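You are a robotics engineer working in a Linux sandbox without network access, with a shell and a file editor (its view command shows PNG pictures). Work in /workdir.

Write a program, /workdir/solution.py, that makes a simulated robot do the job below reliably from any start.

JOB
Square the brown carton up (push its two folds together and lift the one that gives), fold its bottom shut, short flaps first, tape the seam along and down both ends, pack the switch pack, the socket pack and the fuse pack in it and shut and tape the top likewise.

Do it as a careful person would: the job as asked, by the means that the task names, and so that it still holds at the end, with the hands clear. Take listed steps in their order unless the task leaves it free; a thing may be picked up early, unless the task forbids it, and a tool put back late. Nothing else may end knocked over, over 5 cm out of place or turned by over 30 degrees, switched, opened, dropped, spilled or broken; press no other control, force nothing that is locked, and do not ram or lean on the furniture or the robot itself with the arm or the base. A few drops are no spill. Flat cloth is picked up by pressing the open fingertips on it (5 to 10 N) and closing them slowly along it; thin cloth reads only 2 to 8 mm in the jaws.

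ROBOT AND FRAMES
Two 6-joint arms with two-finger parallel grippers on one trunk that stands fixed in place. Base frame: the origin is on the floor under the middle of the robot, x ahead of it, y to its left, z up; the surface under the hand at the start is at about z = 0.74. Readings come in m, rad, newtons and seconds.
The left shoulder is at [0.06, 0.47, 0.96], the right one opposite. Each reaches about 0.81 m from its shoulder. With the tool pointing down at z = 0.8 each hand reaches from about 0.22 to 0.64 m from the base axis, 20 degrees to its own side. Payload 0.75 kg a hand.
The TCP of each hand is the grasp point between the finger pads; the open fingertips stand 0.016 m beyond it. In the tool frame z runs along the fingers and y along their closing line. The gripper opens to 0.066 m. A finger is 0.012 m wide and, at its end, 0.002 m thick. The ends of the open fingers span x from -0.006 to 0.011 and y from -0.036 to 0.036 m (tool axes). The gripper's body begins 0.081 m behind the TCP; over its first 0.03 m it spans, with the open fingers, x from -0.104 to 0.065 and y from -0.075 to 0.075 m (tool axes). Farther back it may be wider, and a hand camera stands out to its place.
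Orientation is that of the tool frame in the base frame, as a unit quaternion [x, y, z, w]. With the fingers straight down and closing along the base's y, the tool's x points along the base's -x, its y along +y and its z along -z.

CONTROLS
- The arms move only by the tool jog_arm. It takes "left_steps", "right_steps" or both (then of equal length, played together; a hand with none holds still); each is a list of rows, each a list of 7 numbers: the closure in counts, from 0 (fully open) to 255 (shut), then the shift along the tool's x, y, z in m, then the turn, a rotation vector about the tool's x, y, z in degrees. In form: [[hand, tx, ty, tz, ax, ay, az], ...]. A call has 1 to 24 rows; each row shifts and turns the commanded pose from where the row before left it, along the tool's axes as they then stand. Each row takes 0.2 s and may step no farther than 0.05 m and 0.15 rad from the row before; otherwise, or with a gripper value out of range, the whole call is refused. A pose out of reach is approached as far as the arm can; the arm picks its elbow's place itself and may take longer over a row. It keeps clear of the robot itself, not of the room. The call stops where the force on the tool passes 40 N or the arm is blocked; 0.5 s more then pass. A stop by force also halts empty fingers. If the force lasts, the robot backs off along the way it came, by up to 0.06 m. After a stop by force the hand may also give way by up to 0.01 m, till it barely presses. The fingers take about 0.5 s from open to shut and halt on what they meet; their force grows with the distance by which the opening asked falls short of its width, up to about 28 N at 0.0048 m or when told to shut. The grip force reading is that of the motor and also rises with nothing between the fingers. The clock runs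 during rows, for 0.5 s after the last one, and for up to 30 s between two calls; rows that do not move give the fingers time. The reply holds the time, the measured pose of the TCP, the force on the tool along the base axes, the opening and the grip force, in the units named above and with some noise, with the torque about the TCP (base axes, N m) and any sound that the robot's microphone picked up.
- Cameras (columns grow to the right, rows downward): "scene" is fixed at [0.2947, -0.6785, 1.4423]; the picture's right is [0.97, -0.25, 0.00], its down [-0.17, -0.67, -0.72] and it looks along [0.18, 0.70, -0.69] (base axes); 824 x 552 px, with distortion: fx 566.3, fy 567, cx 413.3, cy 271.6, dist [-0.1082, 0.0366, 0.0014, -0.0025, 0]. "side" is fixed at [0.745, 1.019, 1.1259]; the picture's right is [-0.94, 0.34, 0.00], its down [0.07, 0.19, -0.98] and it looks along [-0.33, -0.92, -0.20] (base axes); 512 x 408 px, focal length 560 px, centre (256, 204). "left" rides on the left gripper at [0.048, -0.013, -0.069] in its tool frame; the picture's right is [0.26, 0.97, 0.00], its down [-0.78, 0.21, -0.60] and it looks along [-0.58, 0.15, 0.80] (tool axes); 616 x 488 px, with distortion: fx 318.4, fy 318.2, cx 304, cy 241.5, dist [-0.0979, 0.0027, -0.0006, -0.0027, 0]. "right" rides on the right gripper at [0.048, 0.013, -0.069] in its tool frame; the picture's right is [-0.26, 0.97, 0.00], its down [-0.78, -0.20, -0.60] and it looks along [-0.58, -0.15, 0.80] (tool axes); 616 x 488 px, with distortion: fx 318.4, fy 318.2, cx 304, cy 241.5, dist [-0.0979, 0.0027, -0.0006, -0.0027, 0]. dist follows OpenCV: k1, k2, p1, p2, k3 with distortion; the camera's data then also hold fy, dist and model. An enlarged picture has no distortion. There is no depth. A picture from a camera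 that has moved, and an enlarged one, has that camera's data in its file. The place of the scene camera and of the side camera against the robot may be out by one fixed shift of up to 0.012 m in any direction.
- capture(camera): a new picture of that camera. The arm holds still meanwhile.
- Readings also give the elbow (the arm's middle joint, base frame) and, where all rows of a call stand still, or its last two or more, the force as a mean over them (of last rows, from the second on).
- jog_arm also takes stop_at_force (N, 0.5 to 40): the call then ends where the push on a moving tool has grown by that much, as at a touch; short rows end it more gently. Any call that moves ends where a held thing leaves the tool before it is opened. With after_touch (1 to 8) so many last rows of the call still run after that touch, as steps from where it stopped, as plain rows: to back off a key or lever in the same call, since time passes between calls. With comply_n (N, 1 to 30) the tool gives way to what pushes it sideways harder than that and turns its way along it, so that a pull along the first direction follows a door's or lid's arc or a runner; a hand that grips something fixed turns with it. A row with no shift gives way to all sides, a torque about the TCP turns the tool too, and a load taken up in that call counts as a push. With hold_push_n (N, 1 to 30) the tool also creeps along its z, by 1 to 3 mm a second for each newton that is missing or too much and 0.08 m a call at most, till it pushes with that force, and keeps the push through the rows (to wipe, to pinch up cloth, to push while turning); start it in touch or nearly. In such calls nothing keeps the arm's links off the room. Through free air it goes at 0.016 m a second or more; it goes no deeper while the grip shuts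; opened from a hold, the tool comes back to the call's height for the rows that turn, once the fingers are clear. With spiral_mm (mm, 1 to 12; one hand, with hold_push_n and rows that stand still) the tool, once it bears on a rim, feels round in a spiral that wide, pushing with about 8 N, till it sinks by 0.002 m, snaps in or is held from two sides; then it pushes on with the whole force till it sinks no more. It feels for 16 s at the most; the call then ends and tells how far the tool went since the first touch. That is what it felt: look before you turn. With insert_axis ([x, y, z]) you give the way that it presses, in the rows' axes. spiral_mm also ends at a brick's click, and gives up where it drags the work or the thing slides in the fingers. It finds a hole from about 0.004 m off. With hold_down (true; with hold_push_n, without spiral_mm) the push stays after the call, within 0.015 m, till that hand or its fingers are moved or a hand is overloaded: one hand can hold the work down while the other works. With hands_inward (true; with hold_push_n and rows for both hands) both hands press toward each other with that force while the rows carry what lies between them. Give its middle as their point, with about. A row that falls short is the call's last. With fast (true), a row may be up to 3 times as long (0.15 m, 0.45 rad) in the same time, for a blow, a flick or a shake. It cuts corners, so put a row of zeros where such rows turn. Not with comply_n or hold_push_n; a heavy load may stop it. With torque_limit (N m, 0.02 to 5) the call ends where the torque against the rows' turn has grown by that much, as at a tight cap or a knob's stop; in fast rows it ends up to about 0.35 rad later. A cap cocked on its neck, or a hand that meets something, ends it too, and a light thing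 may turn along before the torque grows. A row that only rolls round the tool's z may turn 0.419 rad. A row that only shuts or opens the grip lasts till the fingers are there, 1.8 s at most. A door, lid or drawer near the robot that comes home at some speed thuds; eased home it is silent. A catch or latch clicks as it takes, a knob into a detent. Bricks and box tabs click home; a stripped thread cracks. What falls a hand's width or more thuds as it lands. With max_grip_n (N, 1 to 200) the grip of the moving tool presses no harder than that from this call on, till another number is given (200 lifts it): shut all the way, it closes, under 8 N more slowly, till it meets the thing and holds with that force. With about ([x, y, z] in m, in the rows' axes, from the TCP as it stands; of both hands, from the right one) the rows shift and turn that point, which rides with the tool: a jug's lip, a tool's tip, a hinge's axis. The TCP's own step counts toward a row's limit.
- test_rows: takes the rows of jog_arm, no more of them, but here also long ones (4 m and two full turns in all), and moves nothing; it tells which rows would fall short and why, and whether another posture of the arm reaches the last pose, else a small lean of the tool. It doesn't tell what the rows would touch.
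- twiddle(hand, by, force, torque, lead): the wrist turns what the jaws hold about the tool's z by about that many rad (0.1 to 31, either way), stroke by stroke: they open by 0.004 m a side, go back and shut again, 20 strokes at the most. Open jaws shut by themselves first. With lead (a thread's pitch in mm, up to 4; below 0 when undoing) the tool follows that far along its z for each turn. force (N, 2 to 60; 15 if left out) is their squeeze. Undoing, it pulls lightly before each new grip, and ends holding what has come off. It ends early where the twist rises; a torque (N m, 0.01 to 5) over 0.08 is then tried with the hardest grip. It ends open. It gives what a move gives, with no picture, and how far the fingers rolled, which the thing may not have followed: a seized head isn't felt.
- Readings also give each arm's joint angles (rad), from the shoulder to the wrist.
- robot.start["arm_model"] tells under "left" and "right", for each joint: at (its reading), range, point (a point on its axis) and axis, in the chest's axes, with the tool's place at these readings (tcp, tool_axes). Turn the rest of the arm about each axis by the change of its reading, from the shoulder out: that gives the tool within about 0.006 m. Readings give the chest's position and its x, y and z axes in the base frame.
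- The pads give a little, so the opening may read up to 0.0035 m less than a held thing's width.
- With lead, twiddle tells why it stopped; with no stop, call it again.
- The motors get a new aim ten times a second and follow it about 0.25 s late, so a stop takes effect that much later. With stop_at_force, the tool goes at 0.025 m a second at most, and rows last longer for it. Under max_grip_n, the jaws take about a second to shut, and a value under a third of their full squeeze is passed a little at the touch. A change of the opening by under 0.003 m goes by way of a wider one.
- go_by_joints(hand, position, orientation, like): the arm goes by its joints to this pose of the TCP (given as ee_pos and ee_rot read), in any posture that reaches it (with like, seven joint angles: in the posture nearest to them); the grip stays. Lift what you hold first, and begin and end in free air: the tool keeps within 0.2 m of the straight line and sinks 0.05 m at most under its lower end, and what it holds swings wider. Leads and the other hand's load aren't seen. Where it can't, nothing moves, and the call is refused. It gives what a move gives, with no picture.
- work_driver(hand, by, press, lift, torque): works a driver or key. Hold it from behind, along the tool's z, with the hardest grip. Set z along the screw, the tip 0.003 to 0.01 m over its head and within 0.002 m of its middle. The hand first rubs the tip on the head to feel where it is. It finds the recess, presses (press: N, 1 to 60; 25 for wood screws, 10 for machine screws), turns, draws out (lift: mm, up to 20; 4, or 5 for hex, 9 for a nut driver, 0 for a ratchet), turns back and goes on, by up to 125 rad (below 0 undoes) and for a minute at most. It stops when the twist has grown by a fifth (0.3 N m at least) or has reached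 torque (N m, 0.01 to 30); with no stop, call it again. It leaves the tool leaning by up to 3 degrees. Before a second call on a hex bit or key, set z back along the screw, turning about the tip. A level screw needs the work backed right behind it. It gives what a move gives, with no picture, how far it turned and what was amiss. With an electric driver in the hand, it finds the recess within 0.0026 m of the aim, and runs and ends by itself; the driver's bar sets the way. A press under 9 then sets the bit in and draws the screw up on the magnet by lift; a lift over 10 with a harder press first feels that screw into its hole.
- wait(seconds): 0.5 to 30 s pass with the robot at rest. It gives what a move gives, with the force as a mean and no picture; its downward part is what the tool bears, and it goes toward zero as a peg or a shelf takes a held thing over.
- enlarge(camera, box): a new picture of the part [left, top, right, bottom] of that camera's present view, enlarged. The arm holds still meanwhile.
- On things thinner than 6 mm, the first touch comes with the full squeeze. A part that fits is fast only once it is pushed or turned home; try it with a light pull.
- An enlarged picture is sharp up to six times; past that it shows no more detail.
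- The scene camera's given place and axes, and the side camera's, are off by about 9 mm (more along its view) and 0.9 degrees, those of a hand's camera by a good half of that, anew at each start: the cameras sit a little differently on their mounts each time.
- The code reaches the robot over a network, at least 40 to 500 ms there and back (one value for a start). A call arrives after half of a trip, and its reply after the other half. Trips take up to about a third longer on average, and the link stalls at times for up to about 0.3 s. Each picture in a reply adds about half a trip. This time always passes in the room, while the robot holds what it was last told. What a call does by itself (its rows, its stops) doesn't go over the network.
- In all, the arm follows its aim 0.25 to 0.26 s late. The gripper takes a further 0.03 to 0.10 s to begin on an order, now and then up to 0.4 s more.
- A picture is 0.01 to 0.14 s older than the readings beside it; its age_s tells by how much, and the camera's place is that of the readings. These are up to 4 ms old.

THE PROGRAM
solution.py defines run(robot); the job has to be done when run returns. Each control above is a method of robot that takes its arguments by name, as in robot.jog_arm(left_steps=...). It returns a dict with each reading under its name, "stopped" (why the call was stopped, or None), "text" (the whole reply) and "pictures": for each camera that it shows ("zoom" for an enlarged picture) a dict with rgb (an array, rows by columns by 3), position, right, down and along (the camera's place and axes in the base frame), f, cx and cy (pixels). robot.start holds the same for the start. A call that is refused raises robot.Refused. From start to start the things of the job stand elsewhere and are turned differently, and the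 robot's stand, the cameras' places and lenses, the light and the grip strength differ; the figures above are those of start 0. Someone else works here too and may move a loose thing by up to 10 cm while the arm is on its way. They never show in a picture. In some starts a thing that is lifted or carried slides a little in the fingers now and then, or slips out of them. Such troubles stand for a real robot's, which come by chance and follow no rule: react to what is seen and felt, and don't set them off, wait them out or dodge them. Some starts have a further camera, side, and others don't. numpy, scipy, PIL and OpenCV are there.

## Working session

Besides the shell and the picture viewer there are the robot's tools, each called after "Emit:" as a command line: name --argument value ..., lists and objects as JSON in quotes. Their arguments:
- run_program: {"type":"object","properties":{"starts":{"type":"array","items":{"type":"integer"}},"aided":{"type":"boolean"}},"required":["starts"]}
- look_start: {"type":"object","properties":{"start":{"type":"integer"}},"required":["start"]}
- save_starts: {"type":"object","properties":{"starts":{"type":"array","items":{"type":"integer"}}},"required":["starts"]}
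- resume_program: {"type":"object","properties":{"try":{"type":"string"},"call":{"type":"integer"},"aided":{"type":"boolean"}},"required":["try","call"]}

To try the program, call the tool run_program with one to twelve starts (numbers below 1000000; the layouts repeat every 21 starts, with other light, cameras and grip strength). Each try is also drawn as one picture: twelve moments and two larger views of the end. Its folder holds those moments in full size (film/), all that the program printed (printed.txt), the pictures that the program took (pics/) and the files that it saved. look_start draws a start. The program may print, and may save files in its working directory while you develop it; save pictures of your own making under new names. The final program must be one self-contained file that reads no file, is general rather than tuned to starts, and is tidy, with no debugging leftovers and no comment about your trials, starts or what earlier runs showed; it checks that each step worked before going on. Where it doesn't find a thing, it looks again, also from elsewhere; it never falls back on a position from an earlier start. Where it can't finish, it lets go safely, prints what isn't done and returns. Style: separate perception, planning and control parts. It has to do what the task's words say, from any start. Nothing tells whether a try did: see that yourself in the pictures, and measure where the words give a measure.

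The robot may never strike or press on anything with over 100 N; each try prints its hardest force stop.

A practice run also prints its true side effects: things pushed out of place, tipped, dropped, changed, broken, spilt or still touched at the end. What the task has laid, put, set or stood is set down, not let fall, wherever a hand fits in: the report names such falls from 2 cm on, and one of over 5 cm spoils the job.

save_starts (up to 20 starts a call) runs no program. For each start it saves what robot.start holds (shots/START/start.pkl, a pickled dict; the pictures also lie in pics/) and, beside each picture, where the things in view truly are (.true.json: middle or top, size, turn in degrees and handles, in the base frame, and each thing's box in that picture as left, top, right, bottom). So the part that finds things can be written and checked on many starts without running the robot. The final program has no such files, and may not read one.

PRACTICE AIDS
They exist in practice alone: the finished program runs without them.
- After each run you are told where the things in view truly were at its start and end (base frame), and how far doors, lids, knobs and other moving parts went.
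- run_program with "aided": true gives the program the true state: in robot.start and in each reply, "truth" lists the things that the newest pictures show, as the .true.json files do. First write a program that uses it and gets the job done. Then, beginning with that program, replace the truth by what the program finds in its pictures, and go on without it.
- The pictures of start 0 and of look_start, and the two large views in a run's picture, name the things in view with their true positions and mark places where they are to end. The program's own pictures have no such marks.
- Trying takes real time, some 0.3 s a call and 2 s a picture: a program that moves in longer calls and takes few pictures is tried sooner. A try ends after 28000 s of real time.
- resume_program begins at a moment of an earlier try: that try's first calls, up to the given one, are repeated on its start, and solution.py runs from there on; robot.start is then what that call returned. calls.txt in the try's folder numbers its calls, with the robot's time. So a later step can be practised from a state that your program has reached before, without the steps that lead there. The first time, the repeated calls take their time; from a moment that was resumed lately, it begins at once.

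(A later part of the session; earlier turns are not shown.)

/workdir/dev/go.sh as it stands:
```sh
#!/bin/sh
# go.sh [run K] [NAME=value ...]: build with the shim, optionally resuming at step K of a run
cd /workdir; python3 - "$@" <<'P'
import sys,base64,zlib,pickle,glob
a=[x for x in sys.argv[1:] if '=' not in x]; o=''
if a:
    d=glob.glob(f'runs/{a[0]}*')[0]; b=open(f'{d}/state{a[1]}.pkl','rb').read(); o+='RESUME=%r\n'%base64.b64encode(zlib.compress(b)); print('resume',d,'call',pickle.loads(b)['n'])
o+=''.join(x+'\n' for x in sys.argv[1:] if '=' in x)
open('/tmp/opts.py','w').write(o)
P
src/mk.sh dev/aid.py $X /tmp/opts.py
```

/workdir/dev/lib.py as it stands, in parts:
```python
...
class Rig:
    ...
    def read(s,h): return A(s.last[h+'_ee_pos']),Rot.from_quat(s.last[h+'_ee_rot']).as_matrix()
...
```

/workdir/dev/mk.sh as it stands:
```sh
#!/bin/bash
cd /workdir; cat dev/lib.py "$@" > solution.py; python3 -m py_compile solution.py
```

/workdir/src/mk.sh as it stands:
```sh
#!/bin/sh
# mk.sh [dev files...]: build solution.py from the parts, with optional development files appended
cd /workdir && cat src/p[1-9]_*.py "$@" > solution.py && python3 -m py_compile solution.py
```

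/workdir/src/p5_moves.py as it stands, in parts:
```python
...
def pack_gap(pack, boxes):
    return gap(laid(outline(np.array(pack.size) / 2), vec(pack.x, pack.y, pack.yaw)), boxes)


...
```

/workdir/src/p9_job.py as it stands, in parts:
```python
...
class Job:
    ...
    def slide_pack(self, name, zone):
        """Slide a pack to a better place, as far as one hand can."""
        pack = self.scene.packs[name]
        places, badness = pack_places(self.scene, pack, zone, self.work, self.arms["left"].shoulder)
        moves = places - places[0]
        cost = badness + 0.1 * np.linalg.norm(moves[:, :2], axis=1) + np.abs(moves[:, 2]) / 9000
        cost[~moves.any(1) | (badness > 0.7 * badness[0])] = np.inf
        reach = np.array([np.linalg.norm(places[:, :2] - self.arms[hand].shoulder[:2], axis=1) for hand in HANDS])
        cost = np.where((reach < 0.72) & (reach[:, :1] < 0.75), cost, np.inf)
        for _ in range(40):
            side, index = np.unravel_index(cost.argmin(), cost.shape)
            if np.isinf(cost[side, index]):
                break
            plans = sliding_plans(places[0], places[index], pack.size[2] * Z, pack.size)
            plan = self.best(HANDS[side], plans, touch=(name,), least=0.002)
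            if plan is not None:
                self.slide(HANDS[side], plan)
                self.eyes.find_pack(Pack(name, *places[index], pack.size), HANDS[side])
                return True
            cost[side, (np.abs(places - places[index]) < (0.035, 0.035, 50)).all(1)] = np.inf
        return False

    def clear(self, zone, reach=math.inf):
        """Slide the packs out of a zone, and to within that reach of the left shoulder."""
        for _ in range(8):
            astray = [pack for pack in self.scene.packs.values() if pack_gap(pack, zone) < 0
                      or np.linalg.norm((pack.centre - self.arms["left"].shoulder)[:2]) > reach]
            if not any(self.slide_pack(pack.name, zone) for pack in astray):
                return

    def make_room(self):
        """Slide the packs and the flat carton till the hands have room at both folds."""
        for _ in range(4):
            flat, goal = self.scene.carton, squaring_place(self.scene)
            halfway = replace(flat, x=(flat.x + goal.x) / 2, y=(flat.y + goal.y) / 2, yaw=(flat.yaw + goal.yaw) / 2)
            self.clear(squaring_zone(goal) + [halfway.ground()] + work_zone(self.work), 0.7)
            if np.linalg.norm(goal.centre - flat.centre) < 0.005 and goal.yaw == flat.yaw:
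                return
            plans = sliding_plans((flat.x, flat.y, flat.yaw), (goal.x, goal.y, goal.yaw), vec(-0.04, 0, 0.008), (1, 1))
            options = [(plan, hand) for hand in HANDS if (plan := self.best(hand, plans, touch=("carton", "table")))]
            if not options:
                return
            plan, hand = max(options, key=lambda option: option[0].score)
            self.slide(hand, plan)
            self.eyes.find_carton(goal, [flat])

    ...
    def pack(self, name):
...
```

```bash
cd /workdir; python3 - <<'E'
p='src/p9_job.py'; s=open(p).read()
s=s.replace("(badness > 0.7 * badness[0])]","(badness > max(0.7 * badness[0], badness[0] - 0.015))]")
old=s[s.index("        for _ in range(8):\n            astray"):s.index("    def make_room")]
new='''        slides = dict.fromkeys(self.scene.packs, 3)
        while True:
            astray = [name for name, pack in self.scene.packs.items() if slides[name] and (
                pack_gap(pack, zone) < 0 or np.linalg.norm((pack.centre - self.arms["left"].shoulder)[:2]) > reach)]
            moved = next((name for name in astray if self.slide_pack(name, zone)), None)
            if moved is None:
                return
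            slides[moved] -= 1

'''
s=s.replace(old,new)
open(p,'w').write(s)
E
(OMP_NUM_THREADS=1 python3 dev/mock.py 3 9 > /tmp/m1.txt 2>&1 &  OMP_NUM_THREADS=1 python3 dev/mock.py 13 0 > /tmp/m2.txt 2>&1; wait); grep -h "==\|slide\|FAIL\|^ok\|Error" /tmp/m1.txt /tmp/m2.txt | cut -c1-110; dev/go.sh LAST=3
```

```text
== layout 3
    slide left [0.394 0.199 0.774] -> [0.304 0.214 0.774] op 0.066
    slide right [ 0.633 -0.07   0.779] -> [ 0.618 -0.025  0.779] op 0.066
    slide left [ 0.618 -0.025  0.779] -> [0.618 0.02  0.779] op 0.032
    slide left [0.618 0.02  0.779] -> [0.603 0.065 0.779] op 0.024
    slide right [ 0.446 -0.051  0.75 ] -> [ 0.426 -0.011  0.75 ] op 0.066
    slide left [0.603 0.065 0.777] -> [0.528 0.125 0.777] op 0.066
ok 51s calls 348 pics 50 robot 879s
== layout 9
    slide left [0.35  0.055 0.774] -> [0.425 0.16  0.774] op 0.066
    slide right [ 0.611 -0.133  0.777] -> [ 0.581 -0.013  0.777] op 0.059
    slide left [ 0.581 -0.013  0.777] -> [0.611 0.167 0.777] op 0.032
    slide right [ 0.413 -0.186  0.748] -> [ 0.363 -0.156  0.748] op 0.066
ok 50s calls 342 pics 47 robot 870s
== layout 13
    slide left [0.381 0.132 0.774] -> [0.426 0.177 0.774] op 0.066
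    slide right [ 0.595 -0.111  0.777] -> [0.55  0.009 0.777] op 0.066
    slide right [ 0.325 -0.128  0.748] -> [ 0.357 -0.057  0.748] op 0.066
    slide left [0.55  0.009 0.777] -> [0.49  0.069 0.777] op 0.032
    slide left [0.49  0.069 0.776] -> [0.475 0.069 0.776] op 0.066
    slide left [0.475 0.069 0.776] -> [0.475 0.084 0.776] op 0.066
ok 61s calls 352 pics 52 robot 881s
== layout 0
    slide left [0.319 0.161 0.774] -> [0.319 0.206 0.774] op 0.066
    slide left [ 0.557 -0.043  0.779] -> [0.572 0.137 0.779] op 0.066
    slide right [ 0.281 -0.081  0.748] -> [ 0.351 -0.111  0.748] op 0.066
ok 49s calls 330 pics 46 robot 828s
```

Emit:
run_program --starts '[19,11,3,16]' --aided true

```text
start 19: the program ran to its end; ended at 443 s after 149 calls; force stops 0; side effects: none; picture: runs/063_start19/film.png
truly, at the start (base frame, m): brown carton middle [0.363, -0.089, 0.742], turned -87.0 degrees; switch pack middle [0.452, 0.159, 0.757], turned -175.0 degrees; brown carton inside top [0.318, -0.091, 0.818], turned -87.0 degrees; socket pack middle [0.61, 0.132, 0.759], turned 118.0 degrees; fuse pack middle [0.63, -0.096, 0.757], turned 72.0 degrees; brown carton back wall middle [0.371, -0.238, 0.751], turned to 178.0 degrees (shut 90.0, open 0.0); brown carton right wall middle [0.373, -0.274, 0.744], turned to 2.0 degrees (shut 90.0, open 0.0); brown carton back bottom flap middle [0.282, -0.243, 0.751], turned to 0.0 degrees (shut 90.0, open 0.0); brown carton back top flap middle [0.46, -0.234, 0.751], turned to 0.0 degrees (shut 90.0, open 0.0); brown carton right bottom flap middle [0.288, -0.278, 0.744], turned to -0.0 degrees (shut 90.0, open 0.0); brown carton right top flap middle [0.458, -0.269, 0.744], turned to -0.0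 degrees (shut 90.0, open 0.0); brown carton left wall middle [0.361, -0.054, 0.748], turned to 2.0 degrees (shut 90.0, open 0.0); brown carton front bottom flap middle [0.274, -0.094, 0.742], turned to 0.0 degrees (shut 90.0, open 0.0); brown carton front top flap middle [0.452, -0.084, 0.742], turned to 0.0 degrees (shut 90.0, open 0.0); brown carton left bottom flap middle [0.276, -0.058, 0.748], turned to 0.0 degrees (shut 90.0, open 0.0); brown carton left top flap middle [0.446, -0.049, 0.748], turned to 0.0 degrees (shut 90.0, open 0.0)
truly, at the end (base frame, m): brown carton middle [0.336, -0.142, 0.866], turned -39.0 degrees; switch pack middle [0.452, 0.159, 0.757], turned -175.0 degrees; brown carton inside top [0.385, -0.083, 0.911], turned -39.0 degrees; socket pack middle [0.597, 0.081, 0.759], turned 119.0 degrees; fuse pack middle [0.63, -0.096, 0.757], turned 72.0 degrees; brown carton right bottom flap middle [0.445, -0.131, 0.913], turned to 90.9 degrees (shut 90.0, open 0.0); brown carton front bottom flap middle [0.355, -0.119, 0.941], turned to 52.1 degrees (shut 90.0, open 0.0); brown carton right wall middle [0.474, -0.156, 0.866], turned to 87.4 degrees (shut 90.0, open 0.0); brown carton back bottom flap middle [0.419, -0.051, 0.941], turned to 52.2 degrees (shut 90.0, open 0.0)
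truly, parts that move: brown carton back wall turns from 90 (shut) to 0 (open) degrees: 178 at the start, 45 to 178 on the way, 92.6 at the end; brown carton right wall turns from 90 (shut) to 0 (open) degrees: 2 at the start, 2 to 135 on the way, 87.4 at the end; brown carton back bottom flap turns from 90 (shut) to 0 (open) degrees: 0 at the start, -1.1 to 90.4 on the way, 52.2 at the end; brown carton back top flap turns from 90 (shut) to 0 (open) degrees: 0 at the start, -1 to 2.3 on the way, 1.1 at the end; brown carton right bottom flap turns from 90 (shut) to 0 (open) degrees: -0 at the start, -0 to 150.9 on the way, 90.9 at the end; brown carton right top flap turns from 90 (shut) to 0 (open) degrees: -0 at the start, -0 to -0 on the way, 0 at the end; brown carton left wall turns from 90 (shut) to 0 (open) degrees: 2 at the start, 2 to 135 on the way, 87.4 at the end; brown carton front bottom flap turns from 90 (shut) to 0 (open) degrees: 0 at the start, -0.9 to 90.3 on the way, 52.1 at the end
== 0 look the table over @0 0s (368 -164 746) y-87 h-0 u0 c2 (0 -0 0 0)
40 see survey n16 q[] 41s shift [-0.002  0.003 -0.017] err (-0 -0 0 0 -0 0 1 0 -0 -0) (0 -0 -0 0 0)
== 1 square the carton up @41 187s (368 -164 746) y-87 h-0 u0 c2 (0 -0 0 0)
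== 2 stand the carton bottom up @94 381s (368 -174 819) y-87 h-0 u0 c93 (-0 0 0 0)
== 3 fold the bottom shut @109 432s (379 -92 866) y-41 h-90 u0 c90 (-0 0 0 0)
end @147 (388 -85 866) y-39 h-90 u0 c87 (90 91 52 52)

start 11: the program ran to its end; ended at 591 s after 222 calls; force stops 5, the hardest at 46 N; side effects: pk sockets on the floor; picture: runs/063_start11/film.png
truly, at the start (base frame, m): brown carton middle [0.431, -0.031, 0.742], turned -110.0 degrees; switch pack middle [0.415, 0.175, 0.757], turned -99.0 degrees; brown carton inside top [0.389, -0.016, 0.818], turned -110.0 degrees; socket pack middle [0.676, 0.199, 0.759], turned 5.0 degrees; fuse pack middle [0.656, 0.091, 0.757], turned -177.0 degrees; brown carton back bottom flap middle [0.297, -0.142, 0.751], turned to 0.0 degrees (shut 90.0, open 0.0); brown carton back wall middle [0.381, -0.172, 0.751], turned to 178.0 degrees (shut 90.0, open 0.0); brown carton left bottom flap middle [0.363, 0.031, 0.748], turned to 0.0 degrees (shut 90.0, open 0.0); brown carton front bottom flap middle [0.348, -0.001, 0.742], turned to 0.0 degrees (shut 90.0, open 0.0); brown carton back top flap middle [0.464, -0.202, 0.751], turned to 0.0 degrees (shut 90.0, open 0.0); brown carton left wall middle [0.443, 0.002, 0.748], turned to 2.0 degrees (shut 90.0, open 0.0); brown carton front top flap middle [0.515, -0.061, 0.742], turned to 0.0 degrees (shut 90.0, open 0.0); brown carton left top flap middle [0.523, -0.027, 0.748], turned to 0.0 degrees (shut 90.0, open 0.0); red tape gun middle [0.535, -0.358, 0.769], turned -8.0 degrees
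truly, at the end (base frame, m): brown carton middle [0.378, -0.066, 0.742], turned -95.0 degrees; switch pack middle [0.325, 0.189, 0.757], turned -99.0 degrees; brown carton inside top [0.334, -0.062, 0.818], turned -95.0 degrees; socket pack middle [0.368, 0.117, 0.028], turned 109.0 degrees; fuse pack middle [0.561, 0.164, 0.757], turned 110.0 degrees
truly, parts that move: brown carton back bottom flap turns from 90 (shut) to 0 (open) degrees: 0 at the start, 0 to 0 on the way, 0 at the end; brown carton back wall turns from 90 (shut) to 0 (open) degrees: 178 at the start, 63.3 to 178 on the way, 115.8 at the end; brown carton left bottom flap turns from 90 (shut) to 0 (open) degrees: 0 at the start, 0 to 0 on the way, 0 at the end; brown carton front bottom flap turns from 90 (shut) to 0 (open) degrees: 0 at the start, 0 to 0.2 on the way, 0.2 at the end; brown carton back top flap turns from 90 (shut) to 0 (open) degrees: 0 at the start, 0 to 1 on the way, 1 at the end; brown carton left wall turns from 90 (shut) to 0 (open) degrees: 2 at the start, 2 to 116.7 on the way, 64.2 at the end; brown carton front top flap turns from 90 (shut) to 0 (open) degrees: 0 at the start, 0 to 0.2 on the way, 0.2 at the end; brown carton left top flap turns from 90 (shut) to 0 (open) degrees: 0 at the start, 0 to 0 on the way, 0 at the end
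== 0 look the table over @0 0s ?
40 see survey n16 q[] 31s shift [ 0.007 -0.001  0.137] err (-1 -2 -1 -0 2 -1 -0 5 1 -2) (-0 -0 -1 7 -1)
== 1 square the carton up @41 163s (406 -102 747) y-110 h-0 u0 c2 (0 -0 0 0)
50 see lying n1 q[0.58] 2s err (2 -7) -0.7 BAD
58 see lying n1 q[0.64] 2s err (2 -14) -0.7 BAD
76 ['push_folds:1946', 'square'] STOP stopped in row 5 (right hand): the force on the tool passed its limit at 46 N (the readings are from after the
77 ['push_folds:1947', 'square'] STOP stopped in row 4 (left hand): the arm was blocked; the commanded pose is now the measured one
78 ['push_folds:1949', 'square'] STOP stopped in row 7 (left hand): the arm was blocked; the commanded pose is now the measured one
120 ['push_folds:1946', 'square'] STOP stopped in row 6 (right hand): the force on the tool passed its limit at 42 N (the readings are from after the
121 ['push_folds:1947', 'square'] STOP stopped in row 4 (left hand): the arm was blocked; the commanded pose is now the measured one
122 ['push_folds:1949', 'square'] STOP stopped in row 6 (left hand): the arm was blocked; the commanded pose is now the measured one
154 ['push_folds:1946', 'square'] STOP stopped in row 6 (right hand): the force on the tool passed its limit at 40 N (the readings are from after the
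155 ['push_folds:1947', 'square'] STOP stopped in row 4 (left hand): the arm was blocked; the commanded pose is now the measured one
156 ['push_folds:1949', 'square'] STOP stopped in row 6 (left hand): the arm was blocked; the commanded pose is now the measured one
169 ['push_folds:1946', 'square'] STOP stopped in row 6 (right hand): the force on the tool passed its limit at 40 N (the readings are from after the
170 ['push_folds:1947', 'square'] STOP stopped in row 4 (left hand): the arm was blocked; the commanded pose is now the measured one
207 ['push_folds:1946', 'square'] STOP stopped in row 6 (right hand): the force on the tool passed its limit at 41 N (the readings are from after the
TROUBLE Failure('the carton does not stay square') [('square', 1930)]
end @220 (376 -98 811) y-95 h-0 u0 c64 (0 0 0 0)

start 3: the program ran to its end; ended at 938 s after 380 calls; force stops 1, the hardest at 40 N; side effects: none; picture: runs/063_start3/film.png
truly, at the start (base frame, m): brown carton middle [0.441, -0.016, 0.742], turned -81.0 degrees; switch pack middle [0.394, 0.199, 0.757], turned -23.0 degrees; brown carton inside top [0.397, -0.023, 0.818], turned -81.0 degrees; socket pack middle [0.609, 0.167, 0.759], turned -26.0 degrees; fuse pack middle [0.633, -0.07, 0.757], turned 108.0 degrees; brown carton left bottom flap middle [0.352, 0.006, 0.748], turned to 0.0 degrees (shut 90.0, open 0.0); brown carton back bottom flap middle [0.376, -0.178, 0.751], turned to 0.0 degrees (shut 90.0, open 0.0); brown carton left wall middle [0.436, 0.019, 0.748], turned to 2.0 degrees (shut 90.0, open 0.0); brown carton front bottom flap middle [0.353, -0.03, 0.742], turned to 0.0 degrees (shut 90.0, open 0.0); brown carton right bottom flap middle [0.386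, -0.212, 0.744], turned to -0.0 degrees (shut 90.0, open 0.0); brown carton back wall middle [0.464, -0.164, 0.751], turned to 178.0 degrees (shut 90.0, open 0.0); brown carton left top flap middle [0.52, 0.032, 0.748], turned to 0.0 degrees (shut 90.0, open 0.0); brown carton right wall middle [0.47, -0.199, 0.744], turned to 2.0 degrees (shut 90.0, open 0.0); brown carton front top flap middle [0.529, -0.002, 0.742], turned to 0.0 degrees (shut 90.0, open 0.0); brown carton back top flap middle [0.552, -0.151, 0.751], turned to 0.0 degrees (shut 90.0, open 0.0); red tape gun middle [0.43, -0.377, 0.769], turned -2.0 degrees
truly, at the end (base frame, m): brown carton middle [0.362, 0.098, 0.742], turned -82.0 degrees; switch pack middle [0.438, 0.251, 0.757], turned -2.0 degrees; brown carton inside top [0.318, 0.091, 0.818], turned -82.0 degrees; socket pack middle [0.61, 0.171, 0.759], turned -27.0 degrees; fuse pack middle [0.585, 0.02, 0.757], turned 112.0 degrees
truly, parts that move: brown carton left bottom flap turns from 90 (shut) to 0 (open) degrees: 0 at the start, 0 to 0 on the way, 0 at the end; brown carton back bottom flap turns from 90 (shut) to 0 (open) degrees: 0 at the start, 0 to 0 on the way, 0 at the end; brown carton left wall turns from 90 (shut) to 0 (open) degrees: 2 at the start, 2 to 2 on the way, 2 at the end; brown carton front bottom flap turns from 90 (shut) to 0 (open) degrees: 0 at the start, 0 to 0.1 on the way, 0.1 at the end; brown carton right bottom flap turns from 90 (shut) to 0 (open) degrees: -0 at the start, -0 to -0 on the way, 0 at the end; brown carton back wall turns from 90 (shut) to 0 (open) degrees: 178 at the start, 178 to 178 on the way, 178 at the end; brown carton left top flap turns from 90 (shut) to 0 (open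) degrees: 0 at the start, 0 to 0 on the way, 0 at the end; brown carton right wall turns from 90 (shut) to 0 (open) degrees: 2 at the start, 2 to 2 on the way, 2 at the end
== 0 look the table over @0 0s ?
40 see survey n16 q[] 35s shift [-0.003 -0.005 -0.449] err (-1 0 1 0 0 0 1 -1 -1 0) (-0 1 -1 -0 -0)
== 1 square the carton up @41 172s (454 -90 746) y-81 h-0 u0 c2 (0 -0 0 0)
369 ['push_folds:1946', 'square'] STOP stopped in row 4 (left hand): the force on the tool passed its limit at 40 N (the readings are from after the 
TROUBLE Failure('the carton does not stay square') [('square', 1930)]
end @378 (374 23 746) y-82 h-0 u-0 c2 (0 0 0 0)

start 16: the program ran to its end; ended at 540 s after 200 calls; force stops 2, the hardest at 40 N; side effects: none; picture: runs/063_start16/film.png
truly, at the start (base frame, m): brown carton middle [0.307, -0.133, 0.742], turned -85.0 degrees; switch pack middle [0.241, 0.068, 0.757], turned 128.0 degrees; brown carton inside top [0.262, -0.137, 0.818], turned -85.0 degrees; socket pack middle [0.392, 0.076, 0.759], turned -18.0 degrees; fuse pack middle [0.602, -0.17, 0.757], turned 92.0 degrees; brown carton back top flap middle [0.408, -0.275, 0.751], turned to 0.0 degrees (shut 90.0, open 0.0); brown carton right top flap middle [0.408, -0.31, 0.744], turned to -0.0 degrees (shut 90.0, open 0.0); brown carton left top flap middle [0.388, -0.091, 0.748], turned to 0.0 degrees (shut 90.0, open 0.0); brown carton left wall middle [0.303, -0.098, 0.748], turned to 2.0 degrees (shut 90.0, open 0.0); brown carton back wall middle [0.32, -0.283, 0.751], turned to 178.0 degrees (shut 90.0, open 0.0); brown carton right wall middle [0.323, -0.318, 0.744], turned to 2.0 degrees (shut 90.0, open 0.0); red tape gun middle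 [0.443, -0.465, 0.769], turned 16.0 degrees; brown carton front top flap middle [0.395, -0.125, 0.742], turned to 0.0 degrees (shut 90.0, open 0.0); brown carton left bottom flap middle [0.219, -0.106, 0.748], turned to 0.0 degrees (shut 90.0, open 0.0); brown carton back bottom flap middle [0.231, -0.291, 0.751], turned to 0.0 degrees (shut 90.0, open 0.0); brown carton right bottom flap middle [0.238, -0.325, 0.744], turned to -0.0 degrees (shut 90.0, open 0.0)
truly, at the end (base frame, m): brown carton middle [0.338, -0.139, 0.866], turned -37.0 degrees; switch pack middle [0.242, 0.117, 0.757], turned 80.0 degrees; brown carton inside top [0.384, -0.078, 0.911], turned -37.0 degrees; socket pack middle [0.453, 0.12, 0.759], turned -17.0 degrees; fuse pack middle [0.536, 0.018, 0.757], turned 138.0 degrees; brown carton right bottom flap middle [0.446, -0.123, 0.913], turned to 91.0 degrees (shut 90.0, open 0.0); brown carton front bottom flap middle [0.356, -0.115, 0.941], turned to 52.1 degrees (shut 90.0, open 0.0); brown carton right wall middle [0.475, -0.147, 0.866], turned to 88.1 degrees (shut 90.0, open 0.0); red tape gun middle [0.446, -0.462, 0.769], turned 8.0 degrees; brown carton back bottom flap middle [0.416, -0.043, 0.941], turned to 52.2 degrees (shut 90.0, open 0.0)
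truly, parts that move: brown carton back top flap turns from 90 (shut) to 0 (open) degrees: 0 at the start, -1.7 to 2.6 on the way, 0.5 at the end; brown carton right top flap turns from 90 (shut) to 0 (open) degrees: -0 at the start, -0 to -0 on the way, 0 at the end; brown carton left top flap turns from 90 (shut) to 0 (open) degrees: 0 at the start, 0 to 0 on the way, -0 at the end; brown carton left wall turns from 90 (shut) to 0 (open) degrees: 2 at the start, 2 to 135 on the way, 88.1 at the end; brown carton back wall turns from 90 (shut) to 0 (open) degrees: 178 at the start, 45 to 178 on the way, 91.9 at the end; brown carton right wall turns from 90 (shut) to 0 (open) degrees: 2 at the start, 2 to 135 on the way, 88.1 at the end; brown carton front top flap turns from 90 (shut) to 0 (open) degrees: 0 at the start, -0.5 to 7.4 on the way, 1.6 at the end; brown carton left bottom flap turns from 90 (shut) to 0 (open) degrees: 0 at the start, 0 to 150.4 on the way, 90.6 at the end
== 0 look the table over @0 0s ?
41 see survey n16 q[] 32s shift [-0.004 -0.004 -0.846] err (0 -0 0 1 0 0 -0 -0 -1 -1) (-0 0 -1 0 -0)
== 1 square the carton up @42 179s (313 -208 746) y-85 h-0 u0 c2 (0 -0 0 0)
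89 ['slide:1864', 'make_room'] STOP stopped in row 3 (right hand): the force on the tool passed its limit at 40 N (the readings are from after the
108 ['slide:1864', 'make_room'] STOP stopped in row 3 (right hand): the force on the tool passed its limit at 40 N (the readings are from after the
== 2 stand the carton bottom up @146 502s (340 -199 819) y-86 h-0 u0 c92 (-0 -0 0 0)
== 3 fold the bottom shut @161 553s (384 -83 866) y-38 h-90 u0 c86 (-0 -0 0 0)
180 see carton n2 q[0.85] 2s err (-1 -1) -0.3 c0 (-1 47 1 -1) BAD
end @198 (386 -80 866) y-37 h-90 u0 c88 (91 91 52 52)
```

```bash
cd /workdir; sed -n 43,135p runs/063_start11/log.txt | grep -v " capt\|look<\|take<" | cut -c1-170
```

```text
40 see survey n16 q[] 31s shift [ 0.007 -0.001  0.137] err (-1 -2 -1 -0 2 -1 -0 5 1 -2) (-0 -0 -1 7 -1)
== 1 square the carton up @41 163s (406 -102 747) y-110 h-0 u0 c2 (0 -0 0 0)
42 t131 jog_ begin_alone:1853<slide L24(665 80 890) F(-14 6 2) w66 | (406 -101 746) y-110 h-0 u-0 c2 (0 -0 0 0)
43 t132 jog_ begin_alone:1853<slide L1(668 85 856) F(-14 6 2) w66 | (406 -101 746) y-110 h-0 u-0 c2 (0 -0 0 0)
44 t132 go_b begin_alone:1853<slide L0(665 89 840) F(2 -1 3) w66 | (406 -101 746) y-110 h-0 u-0 c2 (0 -0 0 0)
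45 t134 jog_ slide:1861<slide_pack L4(665 88 788) F(-10 4 4) w66 | (406 -101 746) y-110 h-0 u-0 c2 (0 -0 0 0)
46 t135 jog_ slide:1862<slide_pack L4(666 88 778) F(-8 4 16) w66 | (406 -101 746) y-110 h-0 u-0 c2 (0 -0 0 0)
47 t138 jog_ slide:1864<slide_pack L12(584 100 775) F(-3 2 14) w66 | (406 -101 746) y-110 h-0 u-0 c2 (0 -0 0 0)
48 t141 jog_ slide:1865<slide_pack L8(588 103 837) F(3 -2 -4) w66 | (406 -101 746) y-110 h-0 u-0 c2 (0 -0 0 0)
49 t146 jog_ look:1711<find_lying L23(611 160 883) F(8 -3 -3) w66 | (406 -101 746) y-110 h-0 u-0 c2 (0 -0 0 0)
50 see lying n1 q[0.58] 2s err (2 -7) -0.7 BAD
51 t155 jog_ begin_alone:1853<slide L24(664 89 844) F(-8 4 3) w66 | (406 -101 746) y-110 h-0 u-0 c2 (0 -0 0 0)
52 t156 go_b begin_alone:1853<slide L0(664 90 840) F(-1 0 2) w66 | (406 -101 746) y-110 h-0 u-0 c2 (0 -0 0 0)
53 t158 jog_ slide:1861<slide_pack L4(663 89 787) F(-12 5 5) w66 | (406 -101 746) y-110 h-0 u-0 c2 (0 -0 0 0)
54 t159 jog_ slide:1862<slide_pack L4(666 90 778) F(-7 2 15) w66 | (406 -101 746) y-110 h-0 u-0 c2 (0 -0 0 0)
55 t162 jog_ slide:1864<slide_pack L12(575 107 756) F(-3 1 3) w66 | (406 -101 746) y-110 h-0 u-0 c2 (0 -0 0 0)
56 t164 jog_ slide:1865<slide_pack L8(587 104 835) F(0 -0 -5) w66 | (406 -101 746) y-110 h-0 u-0 c2 (0 -0 0 0)
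57 t170 jog_ look:1711<find_lying L23(609 162 881) F(0 0 -4) w66 | (406 -101 746) y-110 h-0 u-0 c2 (0 -0 0 0)
58 see lying n1 q[0.64] 2s err (2 -14) -0.7 BAD
59 t179 jog_ begin_alone:1853<slide L24(665 90 841) F(-13 6 2) w66 | (406 -101 746) y-110 h-0 u-0 c2 (0 -0 0 0)
60 t181 jog_ slide:1861<slide_pack L4(663 90 787) F(-12 6 5) w66 | (406 -101 746) y-110 h-0 u-0 c2 (0 -0 0 0)
61 t182 jog_ slide:1862<slide_pack L4(665 89 778) F(-4 2 15) w66 | (406 -101 746) y-110 h-0 u-0 c2 (0 -0 0 0)
62 t185 jog_ slide:1864<slide_pack L12(575 106 756) F(-2 0 4) w66 | (406 -101 746) y-110 h-0 u-0 c2 (0 -0 0 0)
63 t188 jog_ slide:1865<slide_pack L8(587 105 837) F(5 -2 -4) w66 | (406 -101 746) y-110 h-0 u-0 c2 (0 -0 0 0)
64 t193 jog_ look:1711<find_lying L23(608 162 882) F(-0 -1 -4) w66 | (406 -101 746) y-110 h-0 u-0 c2 (0 -0 0 0)
66 t201 jog_ look:1711<find_lying L24(467 40 938) F(-6 13 0) w66 | (406 -101 746) y-110 h-0 u-0 c2 (0 -0 0 0)
67 t202 jog_ look:1711<find_lying L2(467 40 937) F(-6 13 0) w66 | (406 -101 746) y-110 h-0 u-0 c2 (0 -0 0 0)
68 see lying n2 q[0.46, 0.77] 4s err (1 -5) -0.4 
69 t210 jog_ begin:1846<push_folds L24(496 30 817) F(12 -8 -4) w0 | (406 -101 746) y-110 h-0 u-0 c2 (0 -0 0 0)
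70 t211 jog_ begin:1846<push_folds L2(481 85 798) F(10 -7 -4) w0 | (406 -101 746) y-110 h-0 u-0 c2 (0 -0 0 0)
71 t212 go_b begin:1846<push_folds L0(479 84 799) F(1 1 -4) w0 | (406 -101 746) y-110 h-0 u-0 c2 (0 -0 0 0)
72 t216 jog_ begin:1846<push_folds R19(347 -291 807) F(1 -1 2) w8 | (406 -101 746) y-110 h-0 u-0 c2 (0 -0 0 0)
73 t217 go_b begin:1846<push_folds R0(343 -296 802) F(-0 -0 2) w8 | (406 -101 746) y-110 h-0 u-0 c2 (0 -0 0 0)
74 t218 jog_ push_folds:1944<square L4(480 81 751) F(-9 6 4) w0 R4(343 -294 751) F(-4 -1 4) w8 | (406 -101 746) y-110 h-0 u-0 c2 (0 -0 0 0)
75 t220 jog_ push_folds:1945<square L6(479 82 739) F(-7 7 9) w0 R6(343 -295 742) F(-10 -9 20) w8 | (406 -101 746) y-110 h-0 u-0 c2 (0 -0 0 0)
76 t222 jog_ push_folds:1946<square L6(480 79 739) F(9 -6 -1) w0 R6(343 -294 742) F(-3 -2 5) w8 | (406 -101 746) y-110 h-0 u-0 c2 (0 -0 0 0)
76 ['push_folds:1946', 'square'] STOP stopped in row 5 (right hand): the force on the tool passed its limit at 46 N (the readings are from after the
77 t224 jog_ push_folds:1947<square L4(477 71 743) F(7 -4 -1) w0 R4(351 -282 745) F(-0 -1 0) w8 | (408 -101 746) y-110 h-0 u-1 c2 (0 -0 0 0)
77 ['push_folds:1947', 'square'] STOP stopped in row 4 (left hand): the arm was blocked; the commanded pose is now the measured one
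78 t226 jog_ push_folds:1949<square L11(480 71 746) F(6 -4 -2) w0 R11(352 -281 761) F(-1 0 4) w8 | (411 -101 751) y-110 h-0 u-1 c5 (0 -0 0 0)
78 ['push_folds:1949', 'square'] STOP stopped in row 7 (left hand): the arm was blocked; the commanded pose is now the measured one
79 t227 jog_ push_folds:1952<square L3(467 58 748) F(1 3 2) w0 R3(354 -275 750) F(-7 -4 9) w8 | (403 -117 748) y-108 h-0 u-2 c2 (0 -0 0 0)
80 t230 jog_ push_folds:1953<square L8(484 79 812) F(0 0 -5) w0 R8(348 -294 806) F(-1 1 -5) w9 | (403 -118 746) y-108 h-0 u-0 c2 (0 -0 0 0)
81 t232 jog_ look:1711<find_carton L8(481 32 1013) F(2 -2 -2) w66 | (403 -118 746) y-108 h-0 u-0 c2 (0 -0 0 0)
82 t235 jog_ look:1711<find_carton R7(351 -293 975) F(5 0 -1) w66 | (403 -118 746) y-108 h-0 u-0 c2 (0 -0 0 0)
84 see carton n2 q[0.9] 3s err (-2 -0) -0.7 c0 (0 0 -0 0) 
85 t245 jog_ begin_alone:1853<slide L23(668 81 861) F(-10 5 3) w66 | (403 -118 746) y-108 h-0 u-0 c2 (0 -0 0 0)
86 t246 go_b begin_alone:1853<slide L0(664 84 840) F(2 -0 2) w66 | (403 -118 746) y-108 h-0 u-0 c2 (0 -0 0 0)
87 t247 jog_ slide:1861<slide_pack L4(665 85 787) F(-12 4 4) w66 | (403 -118 746) y-108 h-0 u-0 c2 (0 -0 0 0)
88 t249 jog_ slide:1862<slide_pack L4(668 86 778) F(-3 2 16) w66 | (403 -118 746) y-108 h-0 u-0 c2 (0 -0 0 0)
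89 t252 jog_ slide:1864<slide_pack L13(579 120 756) F(12 -5 -0) w66 | (403 -118 746) y-108 h-0 u-0 c2 (0 -0 0 0)
90 t254 jog_ slide:1865<slide_pack L8(589 116 836) F(-0 -1 -4) w66 | (403 -118 746) y-108 h-0 u-0 c2 (0 -0 0 0)
91 t261 jog_ look:1711<find_lying L23(612 172 885) F(11 -5 -1) w66 | (403 -118 746) y-108 h-0 u-0 c2 (0 -0 0 0)
93 t269 jog_ look:1711<find_lying L24(614 81 1262) F(7 -5 -3) w66 | (403 -118 746) y-108 h-0 u-0 c2 (0 -0 0 0)
94 t274 jog_ look:1711<find_lying L22(512 26 964) F(4 -6 -3) w66 | (403 -118 746) y-108 h-0 u-0 c2 (0 -0 0 0)
95 see lying n2 q[0.24, 0.75] 5s err (1 -1) -1.0 
96 t283 jog_ begin_alone:1853<slide L24(663 36 905) F(-8 4 3) w66 | (403 -118 746) y-108 h-0 u-0 c2 (0 -0 0 0)
97 t284 jog_ begin_alone:1853<slide L3(666 91 841) F(-11 5 2) w66 | (403 -118 746) y-108 h-0 u-0 c2 (0 -0 0 0)
98 t285 jog_ slide:1861<slide_pack L4(666 91 788) F(-12 5 4) w66 | (403 -118 746) y-108 h-0 u-0 c2 (0 -0 0 0)
99 t287 jog_ slide:1862<slide_pack L4(668 92 777) F(-3 1 15) w66 | (403 -118 746) y-108 h-0 u-0 c2 (0 -0 0 0)
100 t290 jog_ slide:1864<slide_pack L13(580 125 756) F(5 -2 3) w66 | (403 -118 746) y-108 h-0 u-0 c2 (0 -0 0 0)
101 t292 jog_ slide:1865<slide_pack L8(589 120 835) F(-2 0 -5) w66 | (403 -118 746) y-108 h-0 u-0 c2 (0 -0 0 0)
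102 t296 jog_ look:1711<find_lying L13(584 172 886) F(0 1 -5) w66 | (403 -118 746) y-108 h-0 u-0 c2 (0 -0 0 0)
104 t303 jog_ look:1711<find_lying L19(495 1 937) F(1 -3 1) w66 | (403 -118 746) y-108 h-0 u-0 c2 (0 -0 0 0)
105 see lying n2 q[0.42, 0.82] 4s err (2 -1) 0.5 
106 t311 jog_ begin_alone:1853<slide L24(601 52 820) F(-13 8 2) w66 | (403 -118 746) y-108 h-0 u-0 c2 (0 -0 0 0)
107 t313 jog_ begin_alone:1853<slide L7(668 91 841) F(-15 6 2) w66 | (403 -118 746) y-108 h-0 u-0 c2 (0 -0 0 0)
108 t314 go_b begin_alone:1853<slide L0(665 89 840) F(-8 4 1) w66 | (403 -118 746) y-108 h-0 u-0 c2 (0 -0 0 0)
109 t316 jog_ slide:1861<slide_pack L4(665 87 787) F(-12 5 4) w66 | (403 -118 746) y-108 h-0 u-0 c2 (0 -0 0 0)
110 t317 jog_ slide:1862<slide_pack L4(667 87 778) F(-5 1 15) w66 | (403 -118 746) y-108 h-0 u-0 c2 (0 -0 0 0)
111 t320 jog_ slide:1864<slide_pack L13(581 124 755) F(12 -5 -0) w66 | (403 -118 746) y-108 h-0 u-0 c2 (0 -0 0 0)
112 t323 jog_ slide:1865<slide_pack L8(590 118 835) F(0 -0 -5) w66 | (403 -118 746) y-108 h-0 u-0 c2 (0 -0 0 0)
113 t326 jog_ look:1711<find_lying L13(585 169 888) F(-2 1 -4) w66 | (403 -118 746) y-108 h-0 u-0 c2 (0 -0 0 0)
114 see lying n1 q[0.83] 2s err (2 -1) -0.1 
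115 t333 jog_ begin:1846<push_folds L19(472 68 801) F(1 0 3) w0 | (403 -118 746) y-108 h-0 u-0 c2 (0 -0 0 0)
116 t335 jog_ begin:1846<push_folds R5(345 -310 806) F(-5 1 3) w12 | (403 -118 746) y-108 h-0 u-0 c2 (0 -0 0 0)
117 t336 go_b begin:1846<push_folds R0(344 -312 803) F(-5 -2 1) w12 | (403 -118 746) y-108 h-0 u-0 c2 (0 -0 0 0)
118 t337 jog_ push_folds:1944<square L4(473 68 750) F(-10 6 3) w0 R4(344 -311 751) F(-5 -2 3) w12 | (403 -118 746) y-108 h-0 u-0 c2 (0 -0 0 0)
119 t339 jog_ push_folds:1945<square L6(471 69 739) F(-12 11 12) w0 R6(343 -310 742) F(-10 -8 20) w12 | (403 -118 746) y-108 h-0 u-0 c2 (0 -0 0 0)
120 t341 jog_ push_folds:1946<square L6(472 62 739) F(1 -1 0) w0 R6(344 -310 743) F(-2 -2 5) w12 | (403 -118 746) y-108 h-0 u-0 c2 (0 -0 0 0)
120 ['push_folds:1946', 'square'] STOP stopped in row 6 (right hand): the force on the tool passed its limit at 42 N (the readings are from after the
121 t343 jog_ push_folds:1947<square L4(473 56 747) F(6 -4 -2) w0 R4(351 -300 745) F(-1 1 0) w12 | (407 -117 748) y-109 h-0 u-1 c2 (0 -0 0 0)
```

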